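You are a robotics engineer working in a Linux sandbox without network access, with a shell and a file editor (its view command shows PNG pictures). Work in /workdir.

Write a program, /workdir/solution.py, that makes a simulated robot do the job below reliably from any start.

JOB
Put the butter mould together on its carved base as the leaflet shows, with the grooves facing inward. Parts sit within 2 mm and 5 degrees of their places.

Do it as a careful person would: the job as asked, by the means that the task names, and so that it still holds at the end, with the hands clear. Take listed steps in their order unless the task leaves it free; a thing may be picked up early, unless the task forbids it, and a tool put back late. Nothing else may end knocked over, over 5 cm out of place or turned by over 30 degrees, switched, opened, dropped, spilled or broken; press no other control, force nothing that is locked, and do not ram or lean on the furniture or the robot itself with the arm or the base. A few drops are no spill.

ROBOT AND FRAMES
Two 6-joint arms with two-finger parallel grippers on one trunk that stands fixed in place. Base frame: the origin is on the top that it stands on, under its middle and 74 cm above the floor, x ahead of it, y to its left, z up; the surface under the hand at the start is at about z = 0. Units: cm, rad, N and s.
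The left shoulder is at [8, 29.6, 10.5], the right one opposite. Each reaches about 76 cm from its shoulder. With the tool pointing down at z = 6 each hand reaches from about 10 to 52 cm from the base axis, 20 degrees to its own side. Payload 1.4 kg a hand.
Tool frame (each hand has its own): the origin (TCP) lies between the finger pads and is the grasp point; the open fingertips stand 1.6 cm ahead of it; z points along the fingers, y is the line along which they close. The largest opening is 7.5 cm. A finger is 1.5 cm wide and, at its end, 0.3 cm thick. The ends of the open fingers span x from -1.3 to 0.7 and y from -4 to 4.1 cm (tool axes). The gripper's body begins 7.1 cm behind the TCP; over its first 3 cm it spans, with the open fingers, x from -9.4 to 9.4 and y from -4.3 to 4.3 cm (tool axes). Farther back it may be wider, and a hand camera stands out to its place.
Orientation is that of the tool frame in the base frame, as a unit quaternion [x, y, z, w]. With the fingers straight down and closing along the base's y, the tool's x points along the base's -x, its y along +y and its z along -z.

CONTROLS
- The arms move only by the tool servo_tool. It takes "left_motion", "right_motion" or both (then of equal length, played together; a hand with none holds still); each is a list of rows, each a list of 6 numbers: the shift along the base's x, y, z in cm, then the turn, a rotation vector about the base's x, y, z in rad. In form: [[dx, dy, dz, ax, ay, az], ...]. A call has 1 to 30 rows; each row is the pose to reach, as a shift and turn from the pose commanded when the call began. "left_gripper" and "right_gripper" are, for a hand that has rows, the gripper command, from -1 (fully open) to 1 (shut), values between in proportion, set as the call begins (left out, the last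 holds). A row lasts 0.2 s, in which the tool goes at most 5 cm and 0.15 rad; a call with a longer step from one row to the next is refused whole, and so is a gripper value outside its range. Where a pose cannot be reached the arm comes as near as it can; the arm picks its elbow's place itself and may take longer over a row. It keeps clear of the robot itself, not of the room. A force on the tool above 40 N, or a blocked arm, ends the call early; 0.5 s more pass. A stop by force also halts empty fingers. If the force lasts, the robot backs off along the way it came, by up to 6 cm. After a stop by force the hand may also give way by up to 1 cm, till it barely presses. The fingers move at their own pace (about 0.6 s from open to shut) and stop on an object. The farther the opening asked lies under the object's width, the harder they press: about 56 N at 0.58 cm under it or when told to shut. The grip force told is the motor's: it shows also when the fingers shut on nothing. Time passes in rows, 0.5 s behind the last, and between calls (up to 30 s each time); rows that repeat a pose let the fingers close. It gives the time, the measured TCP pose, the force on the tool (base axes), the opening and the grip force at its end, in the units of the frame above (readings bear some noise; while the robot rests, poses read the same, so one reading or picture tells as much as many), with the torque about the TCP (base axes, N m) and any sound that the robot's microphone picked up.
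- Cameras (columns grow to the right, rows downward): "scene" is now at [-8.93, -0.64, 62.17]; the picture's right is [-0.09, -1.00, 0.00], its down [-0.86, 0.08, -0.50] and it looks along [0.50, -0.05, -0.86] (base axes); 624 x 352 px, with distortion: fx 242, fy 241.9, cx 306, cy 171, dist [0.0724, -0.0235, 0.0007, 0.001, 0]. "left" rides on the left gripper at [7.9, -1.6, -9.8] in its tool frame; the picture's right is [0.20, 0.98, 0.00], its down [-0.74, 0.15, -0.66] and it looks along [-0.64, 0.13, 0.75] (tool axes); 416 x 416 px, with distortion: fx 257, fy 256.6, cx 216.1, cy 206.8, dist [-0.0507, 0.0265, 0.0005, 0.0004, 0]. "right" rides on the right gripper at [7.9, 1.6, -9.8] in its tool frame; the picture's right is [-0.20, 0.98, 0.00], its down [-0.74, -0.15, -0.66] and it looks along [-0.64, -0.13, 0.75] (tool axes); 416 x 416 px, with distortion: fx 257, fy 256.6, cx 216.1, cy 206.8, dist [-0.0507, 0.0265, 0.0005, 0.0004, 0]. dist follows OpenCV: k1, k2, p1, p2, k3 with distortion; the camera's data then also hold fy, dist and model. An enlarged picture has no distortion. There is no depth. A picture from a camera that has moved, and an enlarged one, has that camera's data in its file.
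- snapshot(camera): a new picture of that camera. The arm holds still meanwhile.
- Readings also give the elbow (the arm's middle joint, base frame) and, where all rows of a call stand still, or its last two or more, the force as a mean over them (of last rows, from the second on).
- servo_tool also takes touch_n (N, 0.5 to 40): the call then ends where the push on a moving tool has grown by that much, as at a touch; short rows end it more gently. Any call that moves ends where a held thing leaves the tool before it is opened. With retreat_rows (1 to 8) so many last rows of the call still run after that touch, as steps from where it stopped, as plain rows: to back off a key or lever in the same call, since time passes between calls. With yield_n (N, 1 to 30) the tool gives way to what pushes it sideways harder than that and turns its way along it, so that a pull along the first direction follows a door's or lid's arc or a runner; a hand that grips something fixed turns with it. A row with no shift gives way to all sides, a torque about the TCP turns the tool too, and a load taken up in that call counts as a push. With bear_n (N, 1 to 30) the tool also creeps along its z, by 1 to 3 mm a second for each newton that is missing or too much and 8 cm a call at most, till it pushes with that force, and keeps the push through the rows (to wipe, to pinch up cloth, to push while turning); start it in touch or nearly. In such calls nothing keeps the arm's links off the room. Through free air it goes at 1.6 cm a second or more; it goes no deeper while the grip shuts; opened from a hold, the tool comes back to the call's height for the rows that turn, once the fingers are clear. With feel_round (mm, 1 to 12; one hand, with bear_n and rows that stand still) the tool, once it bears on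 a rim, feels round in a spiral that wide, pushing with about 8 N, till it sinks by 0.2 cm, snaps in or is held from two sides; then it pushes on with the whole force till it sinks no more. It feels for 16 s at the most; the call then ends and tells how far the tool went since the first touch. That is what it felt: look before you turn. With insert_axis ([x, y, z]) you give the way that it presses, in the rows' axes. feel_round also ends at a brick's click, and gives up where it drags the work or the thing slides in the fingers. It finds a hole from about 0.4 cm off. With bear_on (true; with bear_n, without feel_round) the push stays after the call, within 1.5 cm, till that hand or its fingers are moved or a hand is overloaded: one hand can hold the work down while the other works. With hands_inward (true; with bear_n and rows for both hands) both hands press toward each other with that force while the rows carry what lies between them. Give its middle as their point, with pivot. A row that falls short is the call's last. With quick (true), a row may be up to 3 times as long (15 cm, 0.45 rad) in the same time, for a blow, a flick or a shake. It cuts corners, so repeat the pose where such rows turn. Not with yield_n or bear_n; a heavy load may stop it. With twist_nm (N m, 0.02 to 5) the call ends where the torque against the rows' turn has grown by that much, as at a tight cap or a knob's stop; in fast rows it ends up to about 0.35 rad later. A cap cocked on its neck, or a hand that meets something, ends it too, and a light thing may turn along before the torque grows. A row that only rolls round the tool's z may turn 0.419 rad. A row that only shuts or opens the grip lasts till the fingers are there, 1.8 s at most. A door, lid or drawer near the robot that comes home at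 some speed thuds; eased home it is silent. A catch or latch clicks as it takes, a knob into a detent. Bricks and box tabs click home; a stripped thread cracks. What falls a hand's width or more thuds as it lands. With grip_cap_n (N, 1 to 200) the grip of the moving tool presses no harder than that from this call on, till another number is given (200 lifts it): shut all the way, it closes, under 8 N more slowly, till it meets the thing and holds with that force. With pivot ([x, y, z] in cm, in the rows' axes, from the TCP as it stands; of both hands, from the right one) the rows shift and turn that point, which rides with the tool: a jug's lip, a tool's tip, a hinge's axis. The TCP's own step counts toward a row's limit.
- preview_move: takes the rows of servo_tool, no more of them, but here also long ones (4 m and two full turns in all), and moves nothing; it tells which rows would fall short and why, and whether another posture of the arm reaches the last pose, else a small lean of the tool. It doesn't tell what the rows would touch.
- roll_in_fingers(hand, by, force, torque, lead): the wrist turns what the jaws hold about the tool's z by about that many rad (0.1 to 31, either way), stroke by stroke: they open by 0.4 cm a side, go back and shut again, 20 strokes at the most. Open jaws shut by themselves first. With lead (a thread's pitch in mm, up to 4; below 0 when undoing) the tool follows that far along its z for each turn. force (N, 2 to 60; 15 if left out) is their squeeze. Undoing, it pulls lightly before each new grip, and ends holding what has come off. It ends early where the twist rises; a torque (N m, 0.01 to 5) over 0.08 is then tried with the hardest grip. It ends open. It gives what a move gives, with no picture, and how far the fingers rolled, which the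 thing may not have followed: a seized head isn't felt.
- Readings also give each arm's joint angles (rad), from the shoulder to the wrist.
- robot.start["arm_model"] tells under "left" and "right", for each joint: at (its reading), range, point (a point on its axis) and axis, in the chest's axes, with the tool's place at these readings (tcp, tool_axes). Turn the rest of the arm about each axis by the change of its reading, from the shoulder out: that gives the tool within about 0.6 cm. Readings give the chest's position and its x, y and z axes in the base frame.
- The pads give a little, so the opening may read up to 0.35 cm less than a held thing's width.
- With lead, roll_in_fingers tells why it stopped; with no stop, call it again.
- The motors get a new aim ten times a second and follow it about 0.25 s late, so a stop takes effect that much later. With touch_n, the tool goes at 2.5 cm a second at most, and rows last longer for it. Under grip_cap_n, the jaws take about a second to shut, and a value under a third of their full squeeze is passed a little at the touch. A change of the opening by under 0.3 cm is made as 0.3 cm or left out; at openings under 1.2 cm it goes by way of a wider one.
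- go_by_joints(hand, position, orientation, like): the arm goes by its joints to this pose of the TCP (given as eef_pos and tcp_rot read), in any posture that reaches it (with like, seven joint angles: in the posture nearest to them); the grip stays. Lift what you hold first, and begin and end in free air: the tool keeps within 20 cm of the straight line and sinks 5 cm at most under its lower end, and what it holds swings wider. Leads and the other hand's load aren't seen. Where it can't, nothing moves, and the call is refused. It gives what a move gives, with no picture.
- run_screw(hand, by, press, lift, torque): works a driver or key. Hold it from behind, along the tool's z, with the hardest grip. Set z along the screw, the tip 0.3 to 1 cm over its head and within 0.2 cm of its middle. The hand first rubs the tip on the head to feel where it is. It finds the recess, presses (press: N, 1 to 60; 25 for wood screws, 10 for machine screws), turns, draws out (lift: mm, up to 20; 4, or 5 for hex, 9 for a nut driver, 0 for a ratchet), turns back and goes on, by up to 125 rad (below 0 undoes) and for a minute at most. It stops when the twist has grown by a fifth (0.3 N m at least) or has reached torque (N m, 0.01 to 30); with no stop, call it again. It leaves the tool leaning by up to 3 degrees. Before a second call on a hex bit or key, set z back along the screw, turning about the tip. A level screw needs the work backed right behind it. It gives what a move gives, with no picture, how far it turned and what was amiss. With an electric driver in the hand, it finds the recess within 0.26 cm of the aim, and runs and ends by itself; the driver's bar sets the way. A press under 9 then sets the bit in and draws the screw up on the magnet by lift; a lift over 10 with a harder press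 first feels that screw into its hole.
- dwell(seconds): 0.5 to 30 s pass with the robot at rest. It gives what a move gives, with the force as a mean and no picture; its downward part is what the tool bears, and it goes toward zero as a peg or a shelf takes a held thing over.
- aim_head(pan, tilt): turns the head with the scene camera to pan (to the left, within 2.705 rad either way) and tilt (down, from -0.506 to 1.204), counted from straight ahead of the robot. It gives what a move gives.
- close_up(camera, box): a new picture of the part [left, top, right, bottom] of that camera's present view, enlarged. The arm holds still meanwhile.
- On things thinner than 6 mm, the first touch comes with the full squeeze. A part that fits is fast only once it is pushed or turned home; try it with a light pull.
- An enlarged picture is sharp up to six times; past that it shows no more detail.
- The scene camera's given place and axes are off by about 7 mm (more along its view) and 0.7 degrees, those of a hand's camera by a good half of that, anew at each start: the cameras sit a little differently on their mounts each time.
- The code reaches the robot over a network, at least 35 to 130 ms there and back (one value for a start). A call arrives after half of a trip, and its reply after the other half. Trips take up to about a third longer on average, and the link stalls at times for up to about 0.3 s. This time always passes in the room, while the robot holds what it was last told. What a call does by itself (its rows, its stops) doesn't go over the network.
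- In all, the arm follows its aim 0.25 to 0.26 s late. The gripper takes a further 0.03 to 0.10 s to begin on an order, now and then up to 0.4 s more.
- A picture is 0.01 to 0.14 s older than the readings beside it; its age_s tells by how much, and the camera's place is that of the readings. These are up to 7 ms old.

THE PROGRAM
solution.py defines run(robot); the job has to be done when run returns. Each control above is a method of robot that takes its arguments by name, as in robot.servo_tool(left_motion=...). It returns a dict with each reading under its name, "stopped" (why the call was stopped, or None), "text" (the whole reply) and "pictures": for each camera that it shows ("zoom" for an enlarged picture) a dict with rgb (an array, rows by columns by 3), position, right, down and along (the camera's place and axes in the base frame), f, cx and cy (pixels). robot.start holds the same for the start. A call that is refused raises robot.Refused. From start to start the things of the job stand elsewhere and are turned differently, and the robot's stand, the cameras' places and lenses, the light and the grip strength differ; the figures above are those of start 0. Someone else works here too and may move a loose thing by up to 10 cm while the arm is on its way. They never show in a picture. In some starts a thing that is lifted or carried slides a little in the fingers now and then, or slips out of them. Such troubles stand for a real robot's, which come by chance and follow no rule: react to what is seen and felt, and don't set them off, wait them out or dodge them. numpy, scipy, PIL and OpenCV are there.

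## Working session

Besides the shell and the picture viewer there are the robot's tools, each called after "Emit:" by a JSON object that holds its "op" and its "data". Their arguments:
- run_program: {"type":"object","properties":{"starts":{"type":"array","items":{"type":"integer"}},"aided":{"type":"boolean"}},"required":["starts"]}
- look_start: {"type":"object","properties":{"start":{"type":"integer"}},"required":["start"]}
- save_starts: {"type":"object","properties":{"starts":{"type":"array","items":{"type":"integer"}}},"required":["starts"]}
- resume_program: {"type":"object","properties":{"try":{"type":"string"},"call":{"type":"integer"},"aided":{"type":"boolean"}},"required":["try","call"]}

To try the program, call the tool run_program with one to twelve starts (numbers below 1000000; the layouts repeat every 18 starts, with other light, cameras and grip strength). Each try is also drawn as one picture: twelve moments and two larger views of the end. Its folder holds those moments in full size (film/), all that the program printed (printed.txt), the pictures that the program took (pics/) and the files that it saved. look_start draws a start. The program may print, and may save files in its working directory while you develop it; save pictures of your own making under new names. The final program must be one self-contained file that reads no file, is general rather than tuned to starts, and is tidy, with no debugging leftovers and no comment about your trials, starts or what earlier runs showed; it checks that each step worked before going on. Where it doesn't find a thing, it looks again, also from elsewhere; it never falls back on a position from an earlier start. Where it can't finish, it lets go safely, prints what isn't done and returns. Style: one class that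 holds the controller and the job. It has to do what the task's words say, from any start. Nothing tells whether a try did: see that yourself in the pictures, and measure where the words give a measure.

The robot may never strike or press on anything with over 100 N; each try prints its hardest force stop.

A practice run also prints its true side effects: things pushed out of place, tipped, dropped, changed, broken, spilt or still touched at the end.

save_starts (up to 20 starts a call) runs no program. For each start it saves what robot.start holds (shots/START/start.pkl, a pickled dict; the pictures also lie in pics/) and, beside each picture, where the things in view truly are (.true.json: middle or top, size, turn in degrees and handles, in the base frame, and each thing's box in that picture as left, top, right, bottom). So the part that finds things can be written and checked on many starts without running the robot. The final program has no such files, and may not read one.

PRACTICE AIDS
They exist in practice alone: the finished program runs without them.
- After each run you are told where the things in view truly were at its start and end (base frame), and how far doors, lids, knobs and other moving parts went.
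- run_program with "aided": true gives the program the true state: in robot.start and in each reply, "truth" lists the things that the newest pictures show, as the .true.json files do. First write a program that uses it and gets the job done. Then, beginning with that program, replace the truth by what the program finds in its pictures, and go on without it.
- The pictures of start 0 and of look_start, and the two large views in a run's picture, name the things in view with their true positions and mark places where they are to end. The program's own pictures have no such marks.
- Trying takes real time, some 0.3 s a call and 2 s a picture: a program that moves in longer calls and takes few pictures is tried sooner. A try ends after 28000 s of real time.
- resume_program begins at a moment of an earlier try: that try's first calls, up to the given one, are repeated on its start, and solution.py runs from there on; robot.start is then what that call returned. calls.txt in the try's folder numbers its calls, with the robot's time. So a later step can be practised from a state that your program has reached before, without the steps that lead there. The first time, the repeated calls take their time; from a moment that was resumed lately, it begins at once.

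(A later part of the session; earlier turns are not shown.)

```bash
cd /workdir && ls && wc -l src/*.py && cat build.py harness.py show.sh
```

```text
__pycache__
build.py
built.py
dev.py
exp_lib.py
harness.py
mont.py
pics
runs
shots
show.sh
solution.py
src
start0
tmp
   84 src/a_math.py
   60 src/b_shapes.py
  319 src/c_vision.py
  113 src/d_arm.py
   88 src/e_room.py
  109 src/f_parts.py
   47 src/g_hand.py
   57 src/h_grips.py
  180 src/m_core.py
  122 src/n_survey.py
  113 src/o_plan.py
   79 src/p_look.py
  150 src/q_job.py
 1521 total
import glob
def source(): return ''.join(open(f).read() for f in sorted(glob.glob('/workdir/src/*.py')))
if __name__=='__main__':
    open('/workdir/built.py','w').write(source())
"""Development wrapper: logs calls, draws overlays."""
import sys,pickle,time,traceback,os
sys.path.insert(0,'/workdir')
import numpy as np, cv2
import built
from built import *
from dev import draw
np.set_printoptions(precision=2,suppress=True,linewidth=170)
G=vars(built)
class Log:
    def __init__(s,r): s.r=r; s.start=r.start; s.Refused=r.Refused; s.log=[('start',{},r.start)]
    def __getattr__(s,n):
        def f(**kw):
            x=getattr(s.r,n)(**kw); s.log.append((n,kw,x)); return x
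        return f
def fmt(g): return '['+' '.join(f'{v*10:.1f}' for v in g[:3])+' | '+' '.join(f'{np.degrees(v):.2f}' for v in g[3:])+']'
class Dev(MouldBuilder):
    out=None; count=0; folder='.'
    def say(s,*a):
        if s.out is None: s.out=open(s.folder+'/dev.txt','w')
        n=s.robot.i-1 if hasattr(type(s.robot),'replay') else len(s.robot.log)-1
        print(n,f"{s.readings['time']:.0f}s",*a,file=s.out,flush=True)
    def note(s,arm,result,subject,rough):
        s.count+=1
        hand=result.links[0]
        txt=f"  look{s.count} {arm.name[0]} rough={int(rough)} hand{fmt(gap(hand.child.pose,hand.expected))} st={hand.strain:.1f} "
        txt+=' '.join(f"{p.kind}:{support(result,[p])[0]},{support(result,[p])[1]:.2f}" for p in s.parts if support(result,[p])[0]>10)
        if arm.load is not None: txt+=' load'+fmt(gap(inverse(hand.child.pose)@arm.load.pose@pose(carry(inverse(arm.load.in_hand),PAD)),arm.load.in_hand@pose(carry(inverse(arm.load.in_hand),PAD))))
        s.say(txt)
        ims=[draw(G,m.view,None,2 if m.view.size[0]==416 else 832/352*.6,m) for m in result.found]
        if ims:
            h=max(i.shape[0] for i in ims)
            cv2.imwrite(f'{s.folder}/look{s.count:03d}.jpg',np.hstack([np.pad(i,((0,h-i.shape[0]),(0,0),(0,0))) for i in ims])[...,::-1])
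    def trace(s,what,arm,goal):
        g=gap(s.tool(arm),goal)
        if arm.load is not None:
            g=gap(arm.load.pose,goal@arm.load.in_hand); R=s.base().pose[:3,:3]; g=np.r_[g[:3]@R,g[3:]@R]
        s.say(what,fmt(g),'F',s.readings[arm.name+'_force'],'w',s.width(arm))
    def plan(s,part,seats,arms,margin):
        o=super().plan(part,seats,arms,margin)
        s.say(f"plan {part.kind} at {part.pose[:2,3]} n={len(seats)} {o.arm.name} cost {o.cost:.1f} slant {np.degrees(np.arccos(np.clip(-o.grip[2,2],-1,1))):.0f} twist {np.degrees(gap(o.tool,part.pose@o.grip)[5]):.0f} pad {carry(o.grip,PAD)} ->",'seat' if o.seat is not None else 'rest',o.goal[:3,3])
        return o
    def report(s,t):
        s.say('TROUBLE',t); print(len(s.robot.log)-1,t)
    def survey(s):
        try: super().survey()
        finally: s.say('survey:',' '.join(f"{p.kind}({middle_of(p)[0]:.1f},{middle_of(p)[1]:.1f},{middle_of(p)[2]:.1f})"+('S' if p.seat is not None else '') for p in s.parts))
    def release(s,arm,spare):
        super().release(arm,spare)
    def insert(s,arm,seat,goal):
        part=arm.load
        try: return super().insert(arm,seat,goal)
        finally: s.say('seated:',' '.join(p.kind+fmt(min((gap(p.rest,q) for q in alike(p.kind,p.seat)),key=norm)) for p in s.parts if p.seat is not None))
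def go(robot,cls=Dev,job='build'):
    r=Log(robot); b=cls(r); t=time.time(); c=time.process_time()
    try: getattr(b,job)()
    except Exception: b.say(traceback.format_exc()); print(traceback.format_exc()[-400:])
    print('calls',len(r.log),'real',round(time.time()-t),'cpu',round(time.process_time()-c),'seated',sum(p.seat is not None for p in b.parts))
    pickle.dump(r.log,open('log.pkl','wb'))
#!/bin/bash
# show.sh RUN [pattern]: condensed dev log
grep -v '^  File\|^    \|^$' /workdir/runs/$1/dev.txt | sed -E 's/ (tie|board|side|plunger|base):([0-9]+),(0\.[7-9][0-9]|1\.00)//g' | grep -E "${2:-.}" | cut -c1-200
```

```bash
cd /workdir && cat src/a_math.py src/b_shapes.py src/c_vision.py
```

```text
"""Assembles the butter mould in the leaflet's order: sides, end boards, ties, plunger.

Lengths are in cm, angles in rad, poses are 4 x 4 matrices. The parts are found by fitting
their known shapes to the pictures, and the same fit tells where each hand truly is.
"""
import itertools
from types import SimpleNamespace as Record

import cv2
import numpy as np
from scipy.optimize import least_squares
from scipy.sparse.csgraph import dijkstra
from scipy.spatial.transform import Rotation

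DEG = np.pi / 180
X, Y, Z = np.eye(3)


# ---------------------------------------------------------------- poses

def turn(vector):
    return cv2.Rodrigues(np.asarray(vector, float))[0]


def turn_of(rotation):
    return Rotation.from_matrix(rotation).as_rotvec()


def pose(place=(0, 0, 0), rotation=None):
    out = np.eye(4)
    out[:3, 3] = place
    if rotation is not None:
        out[:3, :3] = rotation
    return out


def flat_pose(x, y, z, yaw):
    return pose((x, y, z), turn(Z * yaw))


def swing(point, vector):
    """The motion that turns by the rotation vector about the point."""
    return pose(point, turn(vector)) @ pose(-np.asarray(point, float))


def inverse(frame):
    return np.linalg.inv(frame)


def carry(frame, points):
    return np.asarray(points, float) @ frame[:3, :3].T + frame[:3, 3]


def nudge(frame, step):
    """The frame, shifted by step[:3] and turned about its own origin by step[3:], in base axes."""
    return pose(frame[:3, 3] + step[:3], turn(step[3:]) @ frame[:3, :3])


def gap(goal, frame):
    """The step that nudges frame onto goal."""
    return np.r_[goal[:3, 3] - frame[:3, 3], turn_of(goal[:3, :3] @ frame[:3, :3].T)]


def blend(first, second, share):
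    return nudge(first, gap(second, first) * share)


def lifted(frame, height):
    return pose(Z * height) @ frame


def lever(arm):
    """The matrix that turns a step of a body into the step of its point at that offset."""
    out = np.eye(6)
    out[:3, 3:] = np.cross(arm, np.eye(3))
    return out


def norm(v):
    return float(np.linalg.norm(v))


def unit(v):
    return v / (np.linalg.norm(v, axis=-1, keepdims=True) + 1e-12)


# ---------------------------------------------------------------- shapes

def mirrored(boxes, axis):
    """The boxes (x0, x1, y0, y1, z0, z1) together with their mirror images along the axis."""
    flipped = [list(box) for box in boxes]
    for box in flipped:
        box[2 * axis:2 * axis + 2] = -box[2 * axis + 1], -box[2 * axis]
    return boxes + flipped


def creases(boxes):
    """The straight edges of a union of boxes, as pairs of end points."""
    cuts = [np.unique(boxes[:, :, axis].round(4)) for axis in range(3)]
    middles = np.stack(np.meshgrid(*[(c[1:] + c[:-1]) / 2 for c in cuts], indexing="ij"), -1)[..., None, :]
    filled = np.pad(((middles > boxes[:, 0]) & (middles < boxes[:, 1])).all(-1).any(-1), 1)
    edges = []
    for a, b, c in ((0, 1, 2), (1, 2, 0), (2, 0, 1)):
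        cells = filled.transpose(a, b, c).astype(int)
        code = cells[:, :-1, :-1] + 2 * cells[:, 1:, :-1] + 4 * cells[:, :-1, 1:] + 8 * cells[:, 1:, 1:]
        code[np.isin(code, (3, 5, 10, 12, 15))] = 0
        for j, k in zip(*np.nonzero(code.any(0))):
            ends = np.flatnonzero(np.diff(code[:, j, k]))
            for i0, i1 in zip(ends, ends[1:]):
                if code[i0 + 1, j, k]:
                    edge = np.zeros((2, 3))
                    edge[:, a], edge[:, b], edge[:, c] = (cuts[a][i0], cuts[a][i1]), cuts[b][j], cuts[c][k]
                    edges.append(edge)
    return np.array(edges)


def corners(box):
    return np.array(list(itertools.product(*box.T)))


def shape(boxes, posts=()):
    """A solid of boxes and upright round posts (radius, z0, z1)."""
    sharp = np.array(boxes, float).reshape(-1, 3, 2).transpose(0, 2, 1)
    solid = np.array(list(sharp) + [[(-r, -r, z0), (r, r, z1)] for r, z0, z1 in posts])
    ring = np.array([turn(Z * a) @ X for a in np.arange(10) * np.pi / 5])
    hulls = [corners(box) for box in sharp]
    hulls += [np.r_[ring * r + Z * z0, ring * r + Z * z1] for r, z0, z1 in posts]
    bounds = np.array([solid[:, 0].min(0), solid[:, 1].max(0)])
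    return Record(boxes=solid, sharp=len(sharp), edges=creases(sharp), hulls=hulls, bounds=bounds)


def block(frame, *boxes):
    return Record(pose=frame, shape=shape(boxes))


SHAPES = {
    "base": shape([(-9.8, 9.8, -6.4, 6.4, 0, 1.4), (-9.8, 9.8, -2.92, 2.92, 0, 2.2)]
                  + mirrored([(-9.8, 9.8, 4.48, 6.4, 0, 2.2)], 1) + mirrored([(8.08, 9.8, -6.4, 6.4, 0, 2.2)], 0)),
    "side": shape([(-8, 8, -0.7, 0.18, 0, 5.8), (-6.8, 6.8, -0.7, 0.18, 0, 6.2), (-5.32, 5.32, -0.7, 0.7, 0, 6.2)]
                  + mirrored([(6.28, 6.8, -0.7, 0.7, 0, 6.2), (6.28, 8, -0.7, 0.7, 0, 5.8)], 0)),
    "board": shape([(-0.4, 0.4, -3.45, 3.45, 0, 5.4)]),
    "tie": shape([(-0.55, 0.55, -4.85, 4.85, 1.55, 2.6)] + mirrored([(-0.55, 0.55, 4.46, 4.85, 0, 2.6)], 1)),
    "plunger": shape([(-5.32, 5.32, -2.92, 2.92, 0, 1.25)], [(0.9, 1.25, 5.6), (1.5, 5.6, 8.4)]),
}


# ---------------------------------------------------------------- pictures

GAMMA = 2.2
TABLE_TINT = np.array([-0.02, 0.3])


def ramp(value, low, high):
    return np.clip((value - low) / (high - low), 0, 1)


def camera_pose(picture):
    axes = np.array([picture["right"], picture["down"], picture["along"]]).T
    return pose(picture["position"], Rotation.from_matrix(axes).as_matrix())


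def chroma(rgb, blur):
    smooth = cv2.GaussianBlur(rgb.astype(np.float32), (0, 0), blur) + 4
    return np.log(smooth[..., 0] / smooth[..., 1]), np.log(smooth[..., 1] / smooth[..., 2])


def table_tint(rgb, tint):
    """The chroma of the green table top in this picture, sought from a first guess."""
    samples = np.dstack(chroma(rgb, 2))[::4, ::4].reshape(-1, 2)
    samples = samples[samples[:, 1] - samples[:, 0] > 0.14]
    for radius in (0.2, 0.12, 0.08):
        close = samples[np.linalg.norm(samples - tint, axis=1) < radius]
        if len(close) > 300:
            tint = np.median(close, 0)
    return tint


def make_view(picture, carrier, mount, tint):
    """A picture, ready for fitting. Its camera rides on carrier; tint is the table's chroma."""
    rgb = picture["rgb"].astype(np.float32)
    red, yellow = chroma(rgb, 0.8)
    red, yellow = red - tint[0], yellow - tint[1]
    wood = ramp(red + 0.25 * np.clip(yellow, 0, 0.6), 0.17, 0.33) * ramp(yellow, -0.04, 0.06)
    grey = cv2.GaussianBlur(yellow, (0, 0), 1.2) < -0.09
    linear = (rgb / 255) ** GAMMA
    warmth = linear[..., 0] - np.exp(GAMMA * tint[0]) * linear[..., 1]
    layers = np.dstack([linear.mean(2), warmth, wood, grey]).astype(np.float32)
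    return Record(rgb=picture["rgb"], layers=layers, wood=wood, grey=grey, red=red, yellow=yellow,
                  carrier=carrier, mount=mount, size=np.array(rgb.shape[1::-1]),
                  focal=np.array([picture["f"], picture.get("fy", picture["f"])]),
                  centre=np.array([picture["cx"], picture["cy"]]),
                  lens=np.array(picture.get("dist", np.zeros(5)), float))


def eye(view):
    return view.carrier.pose @ view.mount


def project(view, points, frame=None):
    """Pixels and depths of points that are given in the base frame."""
    frame = eye(view) if frame is None else frame
    local = (points - frame[:3, 3]) @ frame[:3, :3]
    flat = local[..., :2] / np.maximum(local[..., 2:], 0.5)
    if view.lens.any():
        k1, k2, p1, p2, k3 = view.lens
        x, y = flat[..., 0], flat[..., 1]
        r2 = np.minimum(x * x + y * y, 3.0)
        scale = 1 + r2 * (k1 + r2 * (k2 + r2 * k3))
        flat = np.stack([x * scale + 2 * p1 * x * y + p2 * (r2 + 2 * x * x),
                         y * scale + 2 * p2 * x * y + p1 * (r2 + 2 * y * y)], -1)
    return flat * view.focal + view.centre, local[..., 2]


def sight_lines(view, pixels):
    """Base-frame directions through the pixels, scaled to a depth of one."""
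    flat = (np.asarray(pixels, float) - view.centre) / view.focal
    if view.lens.any():
        flat = cv2.undistortPoints(flat.reshape(-1, 1, 2), np.eye(3), view.lens).reshape(flat.shape)
    return np.concatenate([flat, np.ones(flat.shape[:-1] + (1,))], -1) @ eye(view)[:3, :3].T


def ground_point(view, pixels, height):
    origin, lines = eye(view)[:3, 3], sight_lines(view, pixels)
    return origin + lines * ((height - origin[2]) / np.minimum(lines[..., 2:], -0.05))


def in_frame(view, pixels, margin=0):
    return ((pixels > margin) & (pixels < view.size - 1 - margin)).all(-1)


def silhouette(view, things, scale=1.0):
    mask = np.zeros(np.round(view.size[::-1] * scale).astype(int), np.uint8)
    frame = eye(view)
    for thing in things:
        for hull in thing.shape.hulls:
            pixels, depth = project(view, carry(thing.pose, hull), frame)
            if depth.min() > 1:
                spots = np.clip(((pixels + 0.5) * scale - 0.5) * 8, -3e4, 3e4).round().astype(np.int32)
                cv2.fillConvexPoly(mask, cv2.convexHull(spots), 1, cv2.LINE_8, 3)
    return mask


def veil(view, things):
    """Marks as hidden what lies within the things' silhouettes and looks like neither wood nor table."""
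    dark = view.layers[..., 0] < 0.35 * np.median(view.layers[..., 0])
    foreign = (view.wood < 0.5) & (dark | (np.hypot(view.red, view.yellow) > 0.14))
    inside = cv2.dilate(silhouette(view, things), np.ones((7, 7))) > 0
    view.grey = view.grey | (cv2.morphologyEx((inside & foreign).astype(np.uint8), cv2.MORPH_OPEN, np.ones((3, 3))) > 0)
    view.layers[..., 3] = view.grey
    return view


def cast(origin, lines, things, shrink=0.0):
    """For each line: the depth at which it first meets a thing (or infinity), and a label of the face (or -1)."""
    depth, label = np.full(len(lines), np.inf), np.full(len(lines), -1)
    for index, thing in enumerate(things):
        rotation, boxes = thing.pose[:3, :3], thing.shape.boxes
        start, ways = (origin - thing.pose[:3, 3]) @ rotation, lines @ rotation
        ways = np.where(np.abs(ways) < 1e-9, 1e-9, ways)
        low, high = (thing.shape.bounds[:, None] - start) / ways
        near = np.flatnonzero(np.minimum(low, high).max(1) < np.maximum(low, high).min(1))
        if not len(near):
            continue
        ways = ways[near]
        low, high = (boxes[:, 0] + shrink - start) / ways[:, None], (boxes[:, 1] - shrink - start) / ways[:, None]
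        for post in range(thing.shape.sharp, len(boxes)):
            square = (ways[:, :2] ** 2).sum(1)
            middle = -ways[:, :2] @ start[:2] / square
            half = np.maximum(middle ** 2 + ((boxes[post, 1, 0] - shrink) ** 2 - start[:2] @ start[:2]) / square, 0) ** 0.5
            low[:, post, :2], high[:, post, :2] = (middle - half)[:, None], (middle + half)[:, None]
        entries = np.minimum(low, high)
        entry = entries.max(2)
        entry = np.where((entry < np.maximum(low, high).min(2)) & (entry > 0), entry, np.inf)
        first, rows = entry.argmin(1), np.arange(len(near))
        axis = entries[rows, first].argmax(1)
        level = boxes[first, (ways[rows, axis] < 0).astype(int), axis]
        face = np.where(first < thing.shape.sharp, axis + 3 * np.round(level * 20 + 1000).astype(int), first)
        closer = entry[rows, first] < depth[near]
        depth[near[closer]], label[near[closer]] = entry[rows, first][closer], index * 10000 + face[closer]
    return depth, label


def edges_from(origin, thing):
    """The thing's creases, and the lines where its round posts turn away from the origin."""
    place = carry(inverse(thing.pose), origin)
    edges = list(thing.shape.edges)
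    for low, high in thing.shape.boxes[thing.shape.sharp:]:
        angle = np.arccos(min(high[0] / norm(place[:2]), 1))
        for side in (angle, -angle):
            foot = turn(Z * side) @ unit(place * (1, 1, 0)) * high[0]
            edges.append([foot + Z * (low[2] + 0.4), foot + Z * (high[2] - 0.4)])
    return np.array(edges)


def outline(view, things, spacing):
    """Points along the visible edges of the things, with what lies to either side of them."""
    frame = eye(view)
    local, ways, owners, lines = [], [], [], []
    for index, thing in enumerate(things):
        edges = edges_from(frame[:3, 3], thing)
        pixels, depth = project(view, carry(thing.pose, edges), frame)
        length = np.linalg.norm(pixels[:, 1] - pixels[:, 0], axis=1)
        counts = np.where(depth.max(1) > 2, np.clip(length / spacing, np.minimum(length / 4, 4), 150), 0).astype(int)
        line = np.repeat(np.arange(len(edges)), counts)
        share = (np.arange(len(line)) - (np.cumsum(counts) - counts)[line] + 1) / (counts[line] + 1)
        span = edges[line, 1] - edges[line, 0]
        local.append(edges[line, 0] + span * share[:, None])
        ways.append(unit(span) @ thing.pose[:3, :3].T)
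        owners.append(np.full(len(line), index))
        lines.append(line)
    points = np.concatenate([carry(thing.pose, own) for thing, own in zip(things, local)])
    local, ways, owners, lines = map(np.concatenate, (local, ways, owners, lines))
    pixels, depth = project(view, points, frame)
    keep = np.flatnonzero(in_frame(view, pixels, 4) & (depth > 2))
    keep = keep[cast(frame[:3, 3], points[keep] - frame[:3, 3], things, 0.003)[0] > 0.999]
    local, points, ways, owners, lines, pixels = (a[keep] for a in (local, points, ways, owners, lines, pixels))
    along = unit(project(view, points + 0.01 * ways, frame)[0] - pixels)
    across = along[:, ::-1] * [1, -1]
    probes = pixels[:, None] + across[:, None] * np.array([-6, -3, -0.6, 0.6, 3, 6])[:, None]
    label = np.zeros((0, 6), int)
    if len(pixels):
        label = cast(frame[:3, 3], sight_lines(view, probes.reshape(-1, 2)), things)[1].reshape(-1, 6)
    rim = (label[:, 1:3] < 0).all(1).astype(int) - (label[:, 3:5] < 0).all(1)
    wide = (label[:, 1] == label[:, 2]) & (label[:, 3] == label[:, 4])
    alone = wide & (label[:, 0] == label[:, 2]) & (label[:, 3] == label[:, 5])
    usable = (label[:, 2] != label[:, 3]) & ((rim != 0) | wide)
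    bias = np.where(alone, 0.15, np.where(rim != 0, 0.9, 0.4))
    bias = np.hypot(bias, np.where(points[:, 2] < 0.12, 0.1, 0.025) * view.focal[0] / depth[keep])
    return Record(view=view, local=local[usable], owners=owners[usable], lines=lines[usable], pixels=pixels[usable],
                  along=along[usable], across=across[usable], rim=rim[usable], bias=bias[usable])


def find_edges(marks, reach):
    """Adds to each outline point the three clearest edges within reach pixels across it."""
    step = 0.5 if reach < 7 else 1.0
    offsets = np.arange(-reach - 3, reach + 3.01, step)
    slides = np.linspace(-3, 3, 5)
    grid = (marks.pixels[:, None, None] + marks.across[:, None, None] * offsets[:, None]
            + marks.along[:, None, None] * slides[:, None, None]).reshape(len(marks.pixels), -1, 2).astype(np.float32)
    profile = cv2.remap(marks.view.layers, grid[..., 0], grid[..., 1], cv2.INTER_LINEAR,
                        borderMode=cv2.BORDER_REPLICATE).reshape(len(grid), len(slides), -1, 4).mean(1)
    light, warmth, wood, grey = (np.ascontiguousarray(profile[..., k]) for k in range(4))
    taps = np.arange(-3, 3.01, step)
    slope = taps * np.exp(-taps ** 2 / 1.6)
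    slope = (slope / slope[slope > 0].sum())[None].astype(np.float32)
    box = np.full((1, len(taps)), 1 / len(taps), np.float32)
    level = GAMMA * (cv2.filter2D(light, -1, box) ** (1 / GAMMA) + 0.06) ** GAMMA
    woody, hidden = cv2.filter2D(wood, -1, box), cv2.filter2D(grey, -1, box) > 0.12
    rim = marks.rim[:, None]
    change = np.where(rim != 0, rim * cv2.filter2D(warmth, -1, slope) * 2, np.abs(cv2.filter2D(light, -1, slope)))
    trust = np.where(rim != 0, ramp(rim * cv2.filter2D(wood, -1, slope), 0.03, 0.25), ramp(woody, 0.4, 0.7))
    inner = np.abs(offsets[1:-1]) <= reach
    left, mid, right = change[:, :-2], change[:, 1:-1], change[:, 2:]
    strength = ramp(mid / level[:, 1:-1], 0.02, 0.16) * trust[:, 1:-1]
    strength *= (mid > left) & (mid >= right) & inner & ~hidden[:, 1:-1]
    place = offsets[1:-1] + step * 0.5 * (right - left) / np.maximum(2 * mid - left - right, 1e-6)
    best = np.argsort(-strength, 1)[:, :3]
    marks.strength = np.take_along_axis(strength, best, 1)
    marks.offsets = np.where(marks.strength > 0, np.take_along_axis(place, best, 1), 1e3)
    middle = len(offsets) // 2
    marks.open = ~hidden[:, middle] & (level[:, middle] > 0.3 * np.median(level))
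    return marks


# ---------------------------------------------------------------- fitting

def link(child, parent, expected, spread, about=(0, 0, 0), axes=None):
    """The belief that child sits at expected in parent's frame (in the base frame, for None).

    spread is a 6 x 6 covariance or six standard deviations, for shifts of the child's point about
    and turns round it. It counts in the given axes of the parent's frame.
    """
    spread = np.asarray(spread, float)
    weight = np.diag(1 / spread) if spread.ndim == 1 else np.linalg.inv(np.linalg.cholesky(spread))
    if axes is not None:
        weight = weight @ np.kron(np.eye(2), axes.T)
    return Record(child=child, parent=parent, expected=expected, weight=weight @ lever(expected[:3, :3] @ about))


def link_terms(links, slots):
    size = 6 * len(slots)
    matrix, vector = np.eye(size) * 1e-6, np.zeros(size)
    for bond in links:
        parent = np.eye(4) if bond.parent is None else bond.parent.pose
        goal = parent @ bond.expected
        weight = bond.weight @ np.kron(np.eye(2), parent[:3, :3].T)
        slope = np.zeros((6, size))
        if id(bond.child) in slots:
            slope[:, slots[id(bond.child)]] = weight
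        if id(bond.parent) in slots:
            slope[:, slots[id(bond.parent)]] = -weight @ lever(goal[:3, 3] - parent[:3, 3])
        error = weight @ gap(bond.child.pose, goal)
        matrix += slope.T @ slope
        vector -= slope.T @ error
        bond.strain = norm(error)
    return matrix, vector


def edge_terms(marks, things, slots, slack):
    """Normal equations of one picture; edges more than about slack pixels off count little."""
    view, frame = marks.view, eye(marks.view)
    frames = np.array([thing.pose for thing in things])[marks.owners]
    points = np.einsum("nij,nj->ni", frames[:, :3, :3], marks.local) + frames[:, :3, 3]
    pixels, depth = project(view, points, frame)
    misses = marks.offsets - ((pixels - marks.pixels) * marks.across).sum(1)[:, None]
    merit = marks.strength / (1 + (misses / slack) ** 2) ** 2
    rows, pick = np.arange(len(points)), merit.argmax(1)
    marks.miss, marks.merit = misses[rows, pick], merit[rows, pick]
    marks.met = marks.open & (marks.merit > 0.03) & (np.abs(marks.miss) < 1 + 2 * marks.bias)
    across = marks.across * view.focal
    flat = ((points - frame[:3, 3]) @ frame[:3, :2]) / depth[:, None]
    push = np.c_[across, -(across * flat).sum(1)] / depth[:, None] @ frame[:3, :3].T
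    slope = np.zeros((len(points), 6 * len(slots)))
    for index, thing in enumerate(things):
        own = marks.owners == index
        if id(thing) in slots and own.any():
            slope[own, slots[id(thing)]] = np.c_[push[own], np.cross(points[own] - thing.pose[:3, 3], push[own])]
    if id(view.carrier) in slots:
        slope[:, slots[id(view.carrier)]] -= np.c_[push, np.cross(points - view.carrier.pose[:3, 3], push)]
    _, group, members = np.unique(marks.owners * 1000 + marks.lines, return_inverse=True, return_counts=True)
    scatter = np.where(marks.rim != 0, 0.08, 0.3) * slack ** 2 + 0.1
    weight = marks.merit / (scatter + 0.5 * marks.bias ** 2 * members[group])
    return slope.T @ (slope * weight[:, None]), slope.T @ (weight * np.where(weight > 0, marks.miss, 0))


def turn_to_match(view, things, held, limit):
    """Turns the camera's carrier by up to limit, till the things' silhouettes lie best on the wood in the picture."""
    scale = 0.25
    pad = int(limit * view.focal[0] * scale) + 1
    canvas = Record(**{**vars(view), "centre": view.centre + pad / scale, "size": view.size + 2 * pad / scale})
    evidence = np.where(view.grey | (silhouette(view, held) > 0), 0, 2 * view.wood - 1).astype(np.float32)
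    evidence = cv2.resize(evidence, None, fx=scale, fy=scale, interpolation=cv2.INTER_AREA)
    score = cv2.matchTemplate(silhouette(canvas, things, scale).astype(np.float32), evidence, cv2.TM_CCORR)
    shifts = np.dstack(np.meshgrid(*(np.arange(n) - pad for n in score.shape[::-1])))
    score -= 0.1 * np.abs(score).max() * (shifts ** 2).sum(2) / pad ** 2
    x, y = shifts.reshape(-1, 2)[score.argmax()] / scale / view.focal
    frame = eye(view)
    view.carrier.pose = swing(frame[:3, 3], frame[:3, :3] @ (-y, x, 0)) @ view.carrier.pose


def fit(views, things, links, reaches, spacing=7):
    """Moves the links' children (things and camera carriers) till the things' edges meet the pictures'."""
    slots = {id(bond.child): slice(6 * k, 6 * k + 6) for k, bond in enumerate(links)}
    for reach in reaches:
        found = [outline(view, things, spacing) for view in views]
        found = [find_edges(marks, reach) for marks in found if len(marks.pixels)]
        for slack in (0.7 * reach, 0.5 * reach, 0.35 * reach, 0.35 * reach):
            matrix, vector = link_terms(links, slots)
            for marks in found:
                more, pull = edge_terms(marks, things, slots, max(slack, 0.8))
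                matrix, vector = matrix + more, vector + pull
            step = np.linalg.solve(matrix, vector)
            for bond in links:
                bond.child.pose = nudge(bond.child.pose, step[slots[id(bond.child)]])
    return Record(found=found, things=things, links=links, covariance=np.linalg.inv(matrix), slots=slots)


def support(result, things):
    """How many of the things' outline points lie in open view, and the share that met an edge."""
    chosen = np.array([any(other is thing for thing in things) for other in result.things])
    seen = sum((chosen[marks.owners] & marks.open).sum() for marks in result.found)
    met = sum((chosen[marks.owners] & marks.met).sum() for marks in result.found)
    return int(seen), met / max(seen, 1)
```

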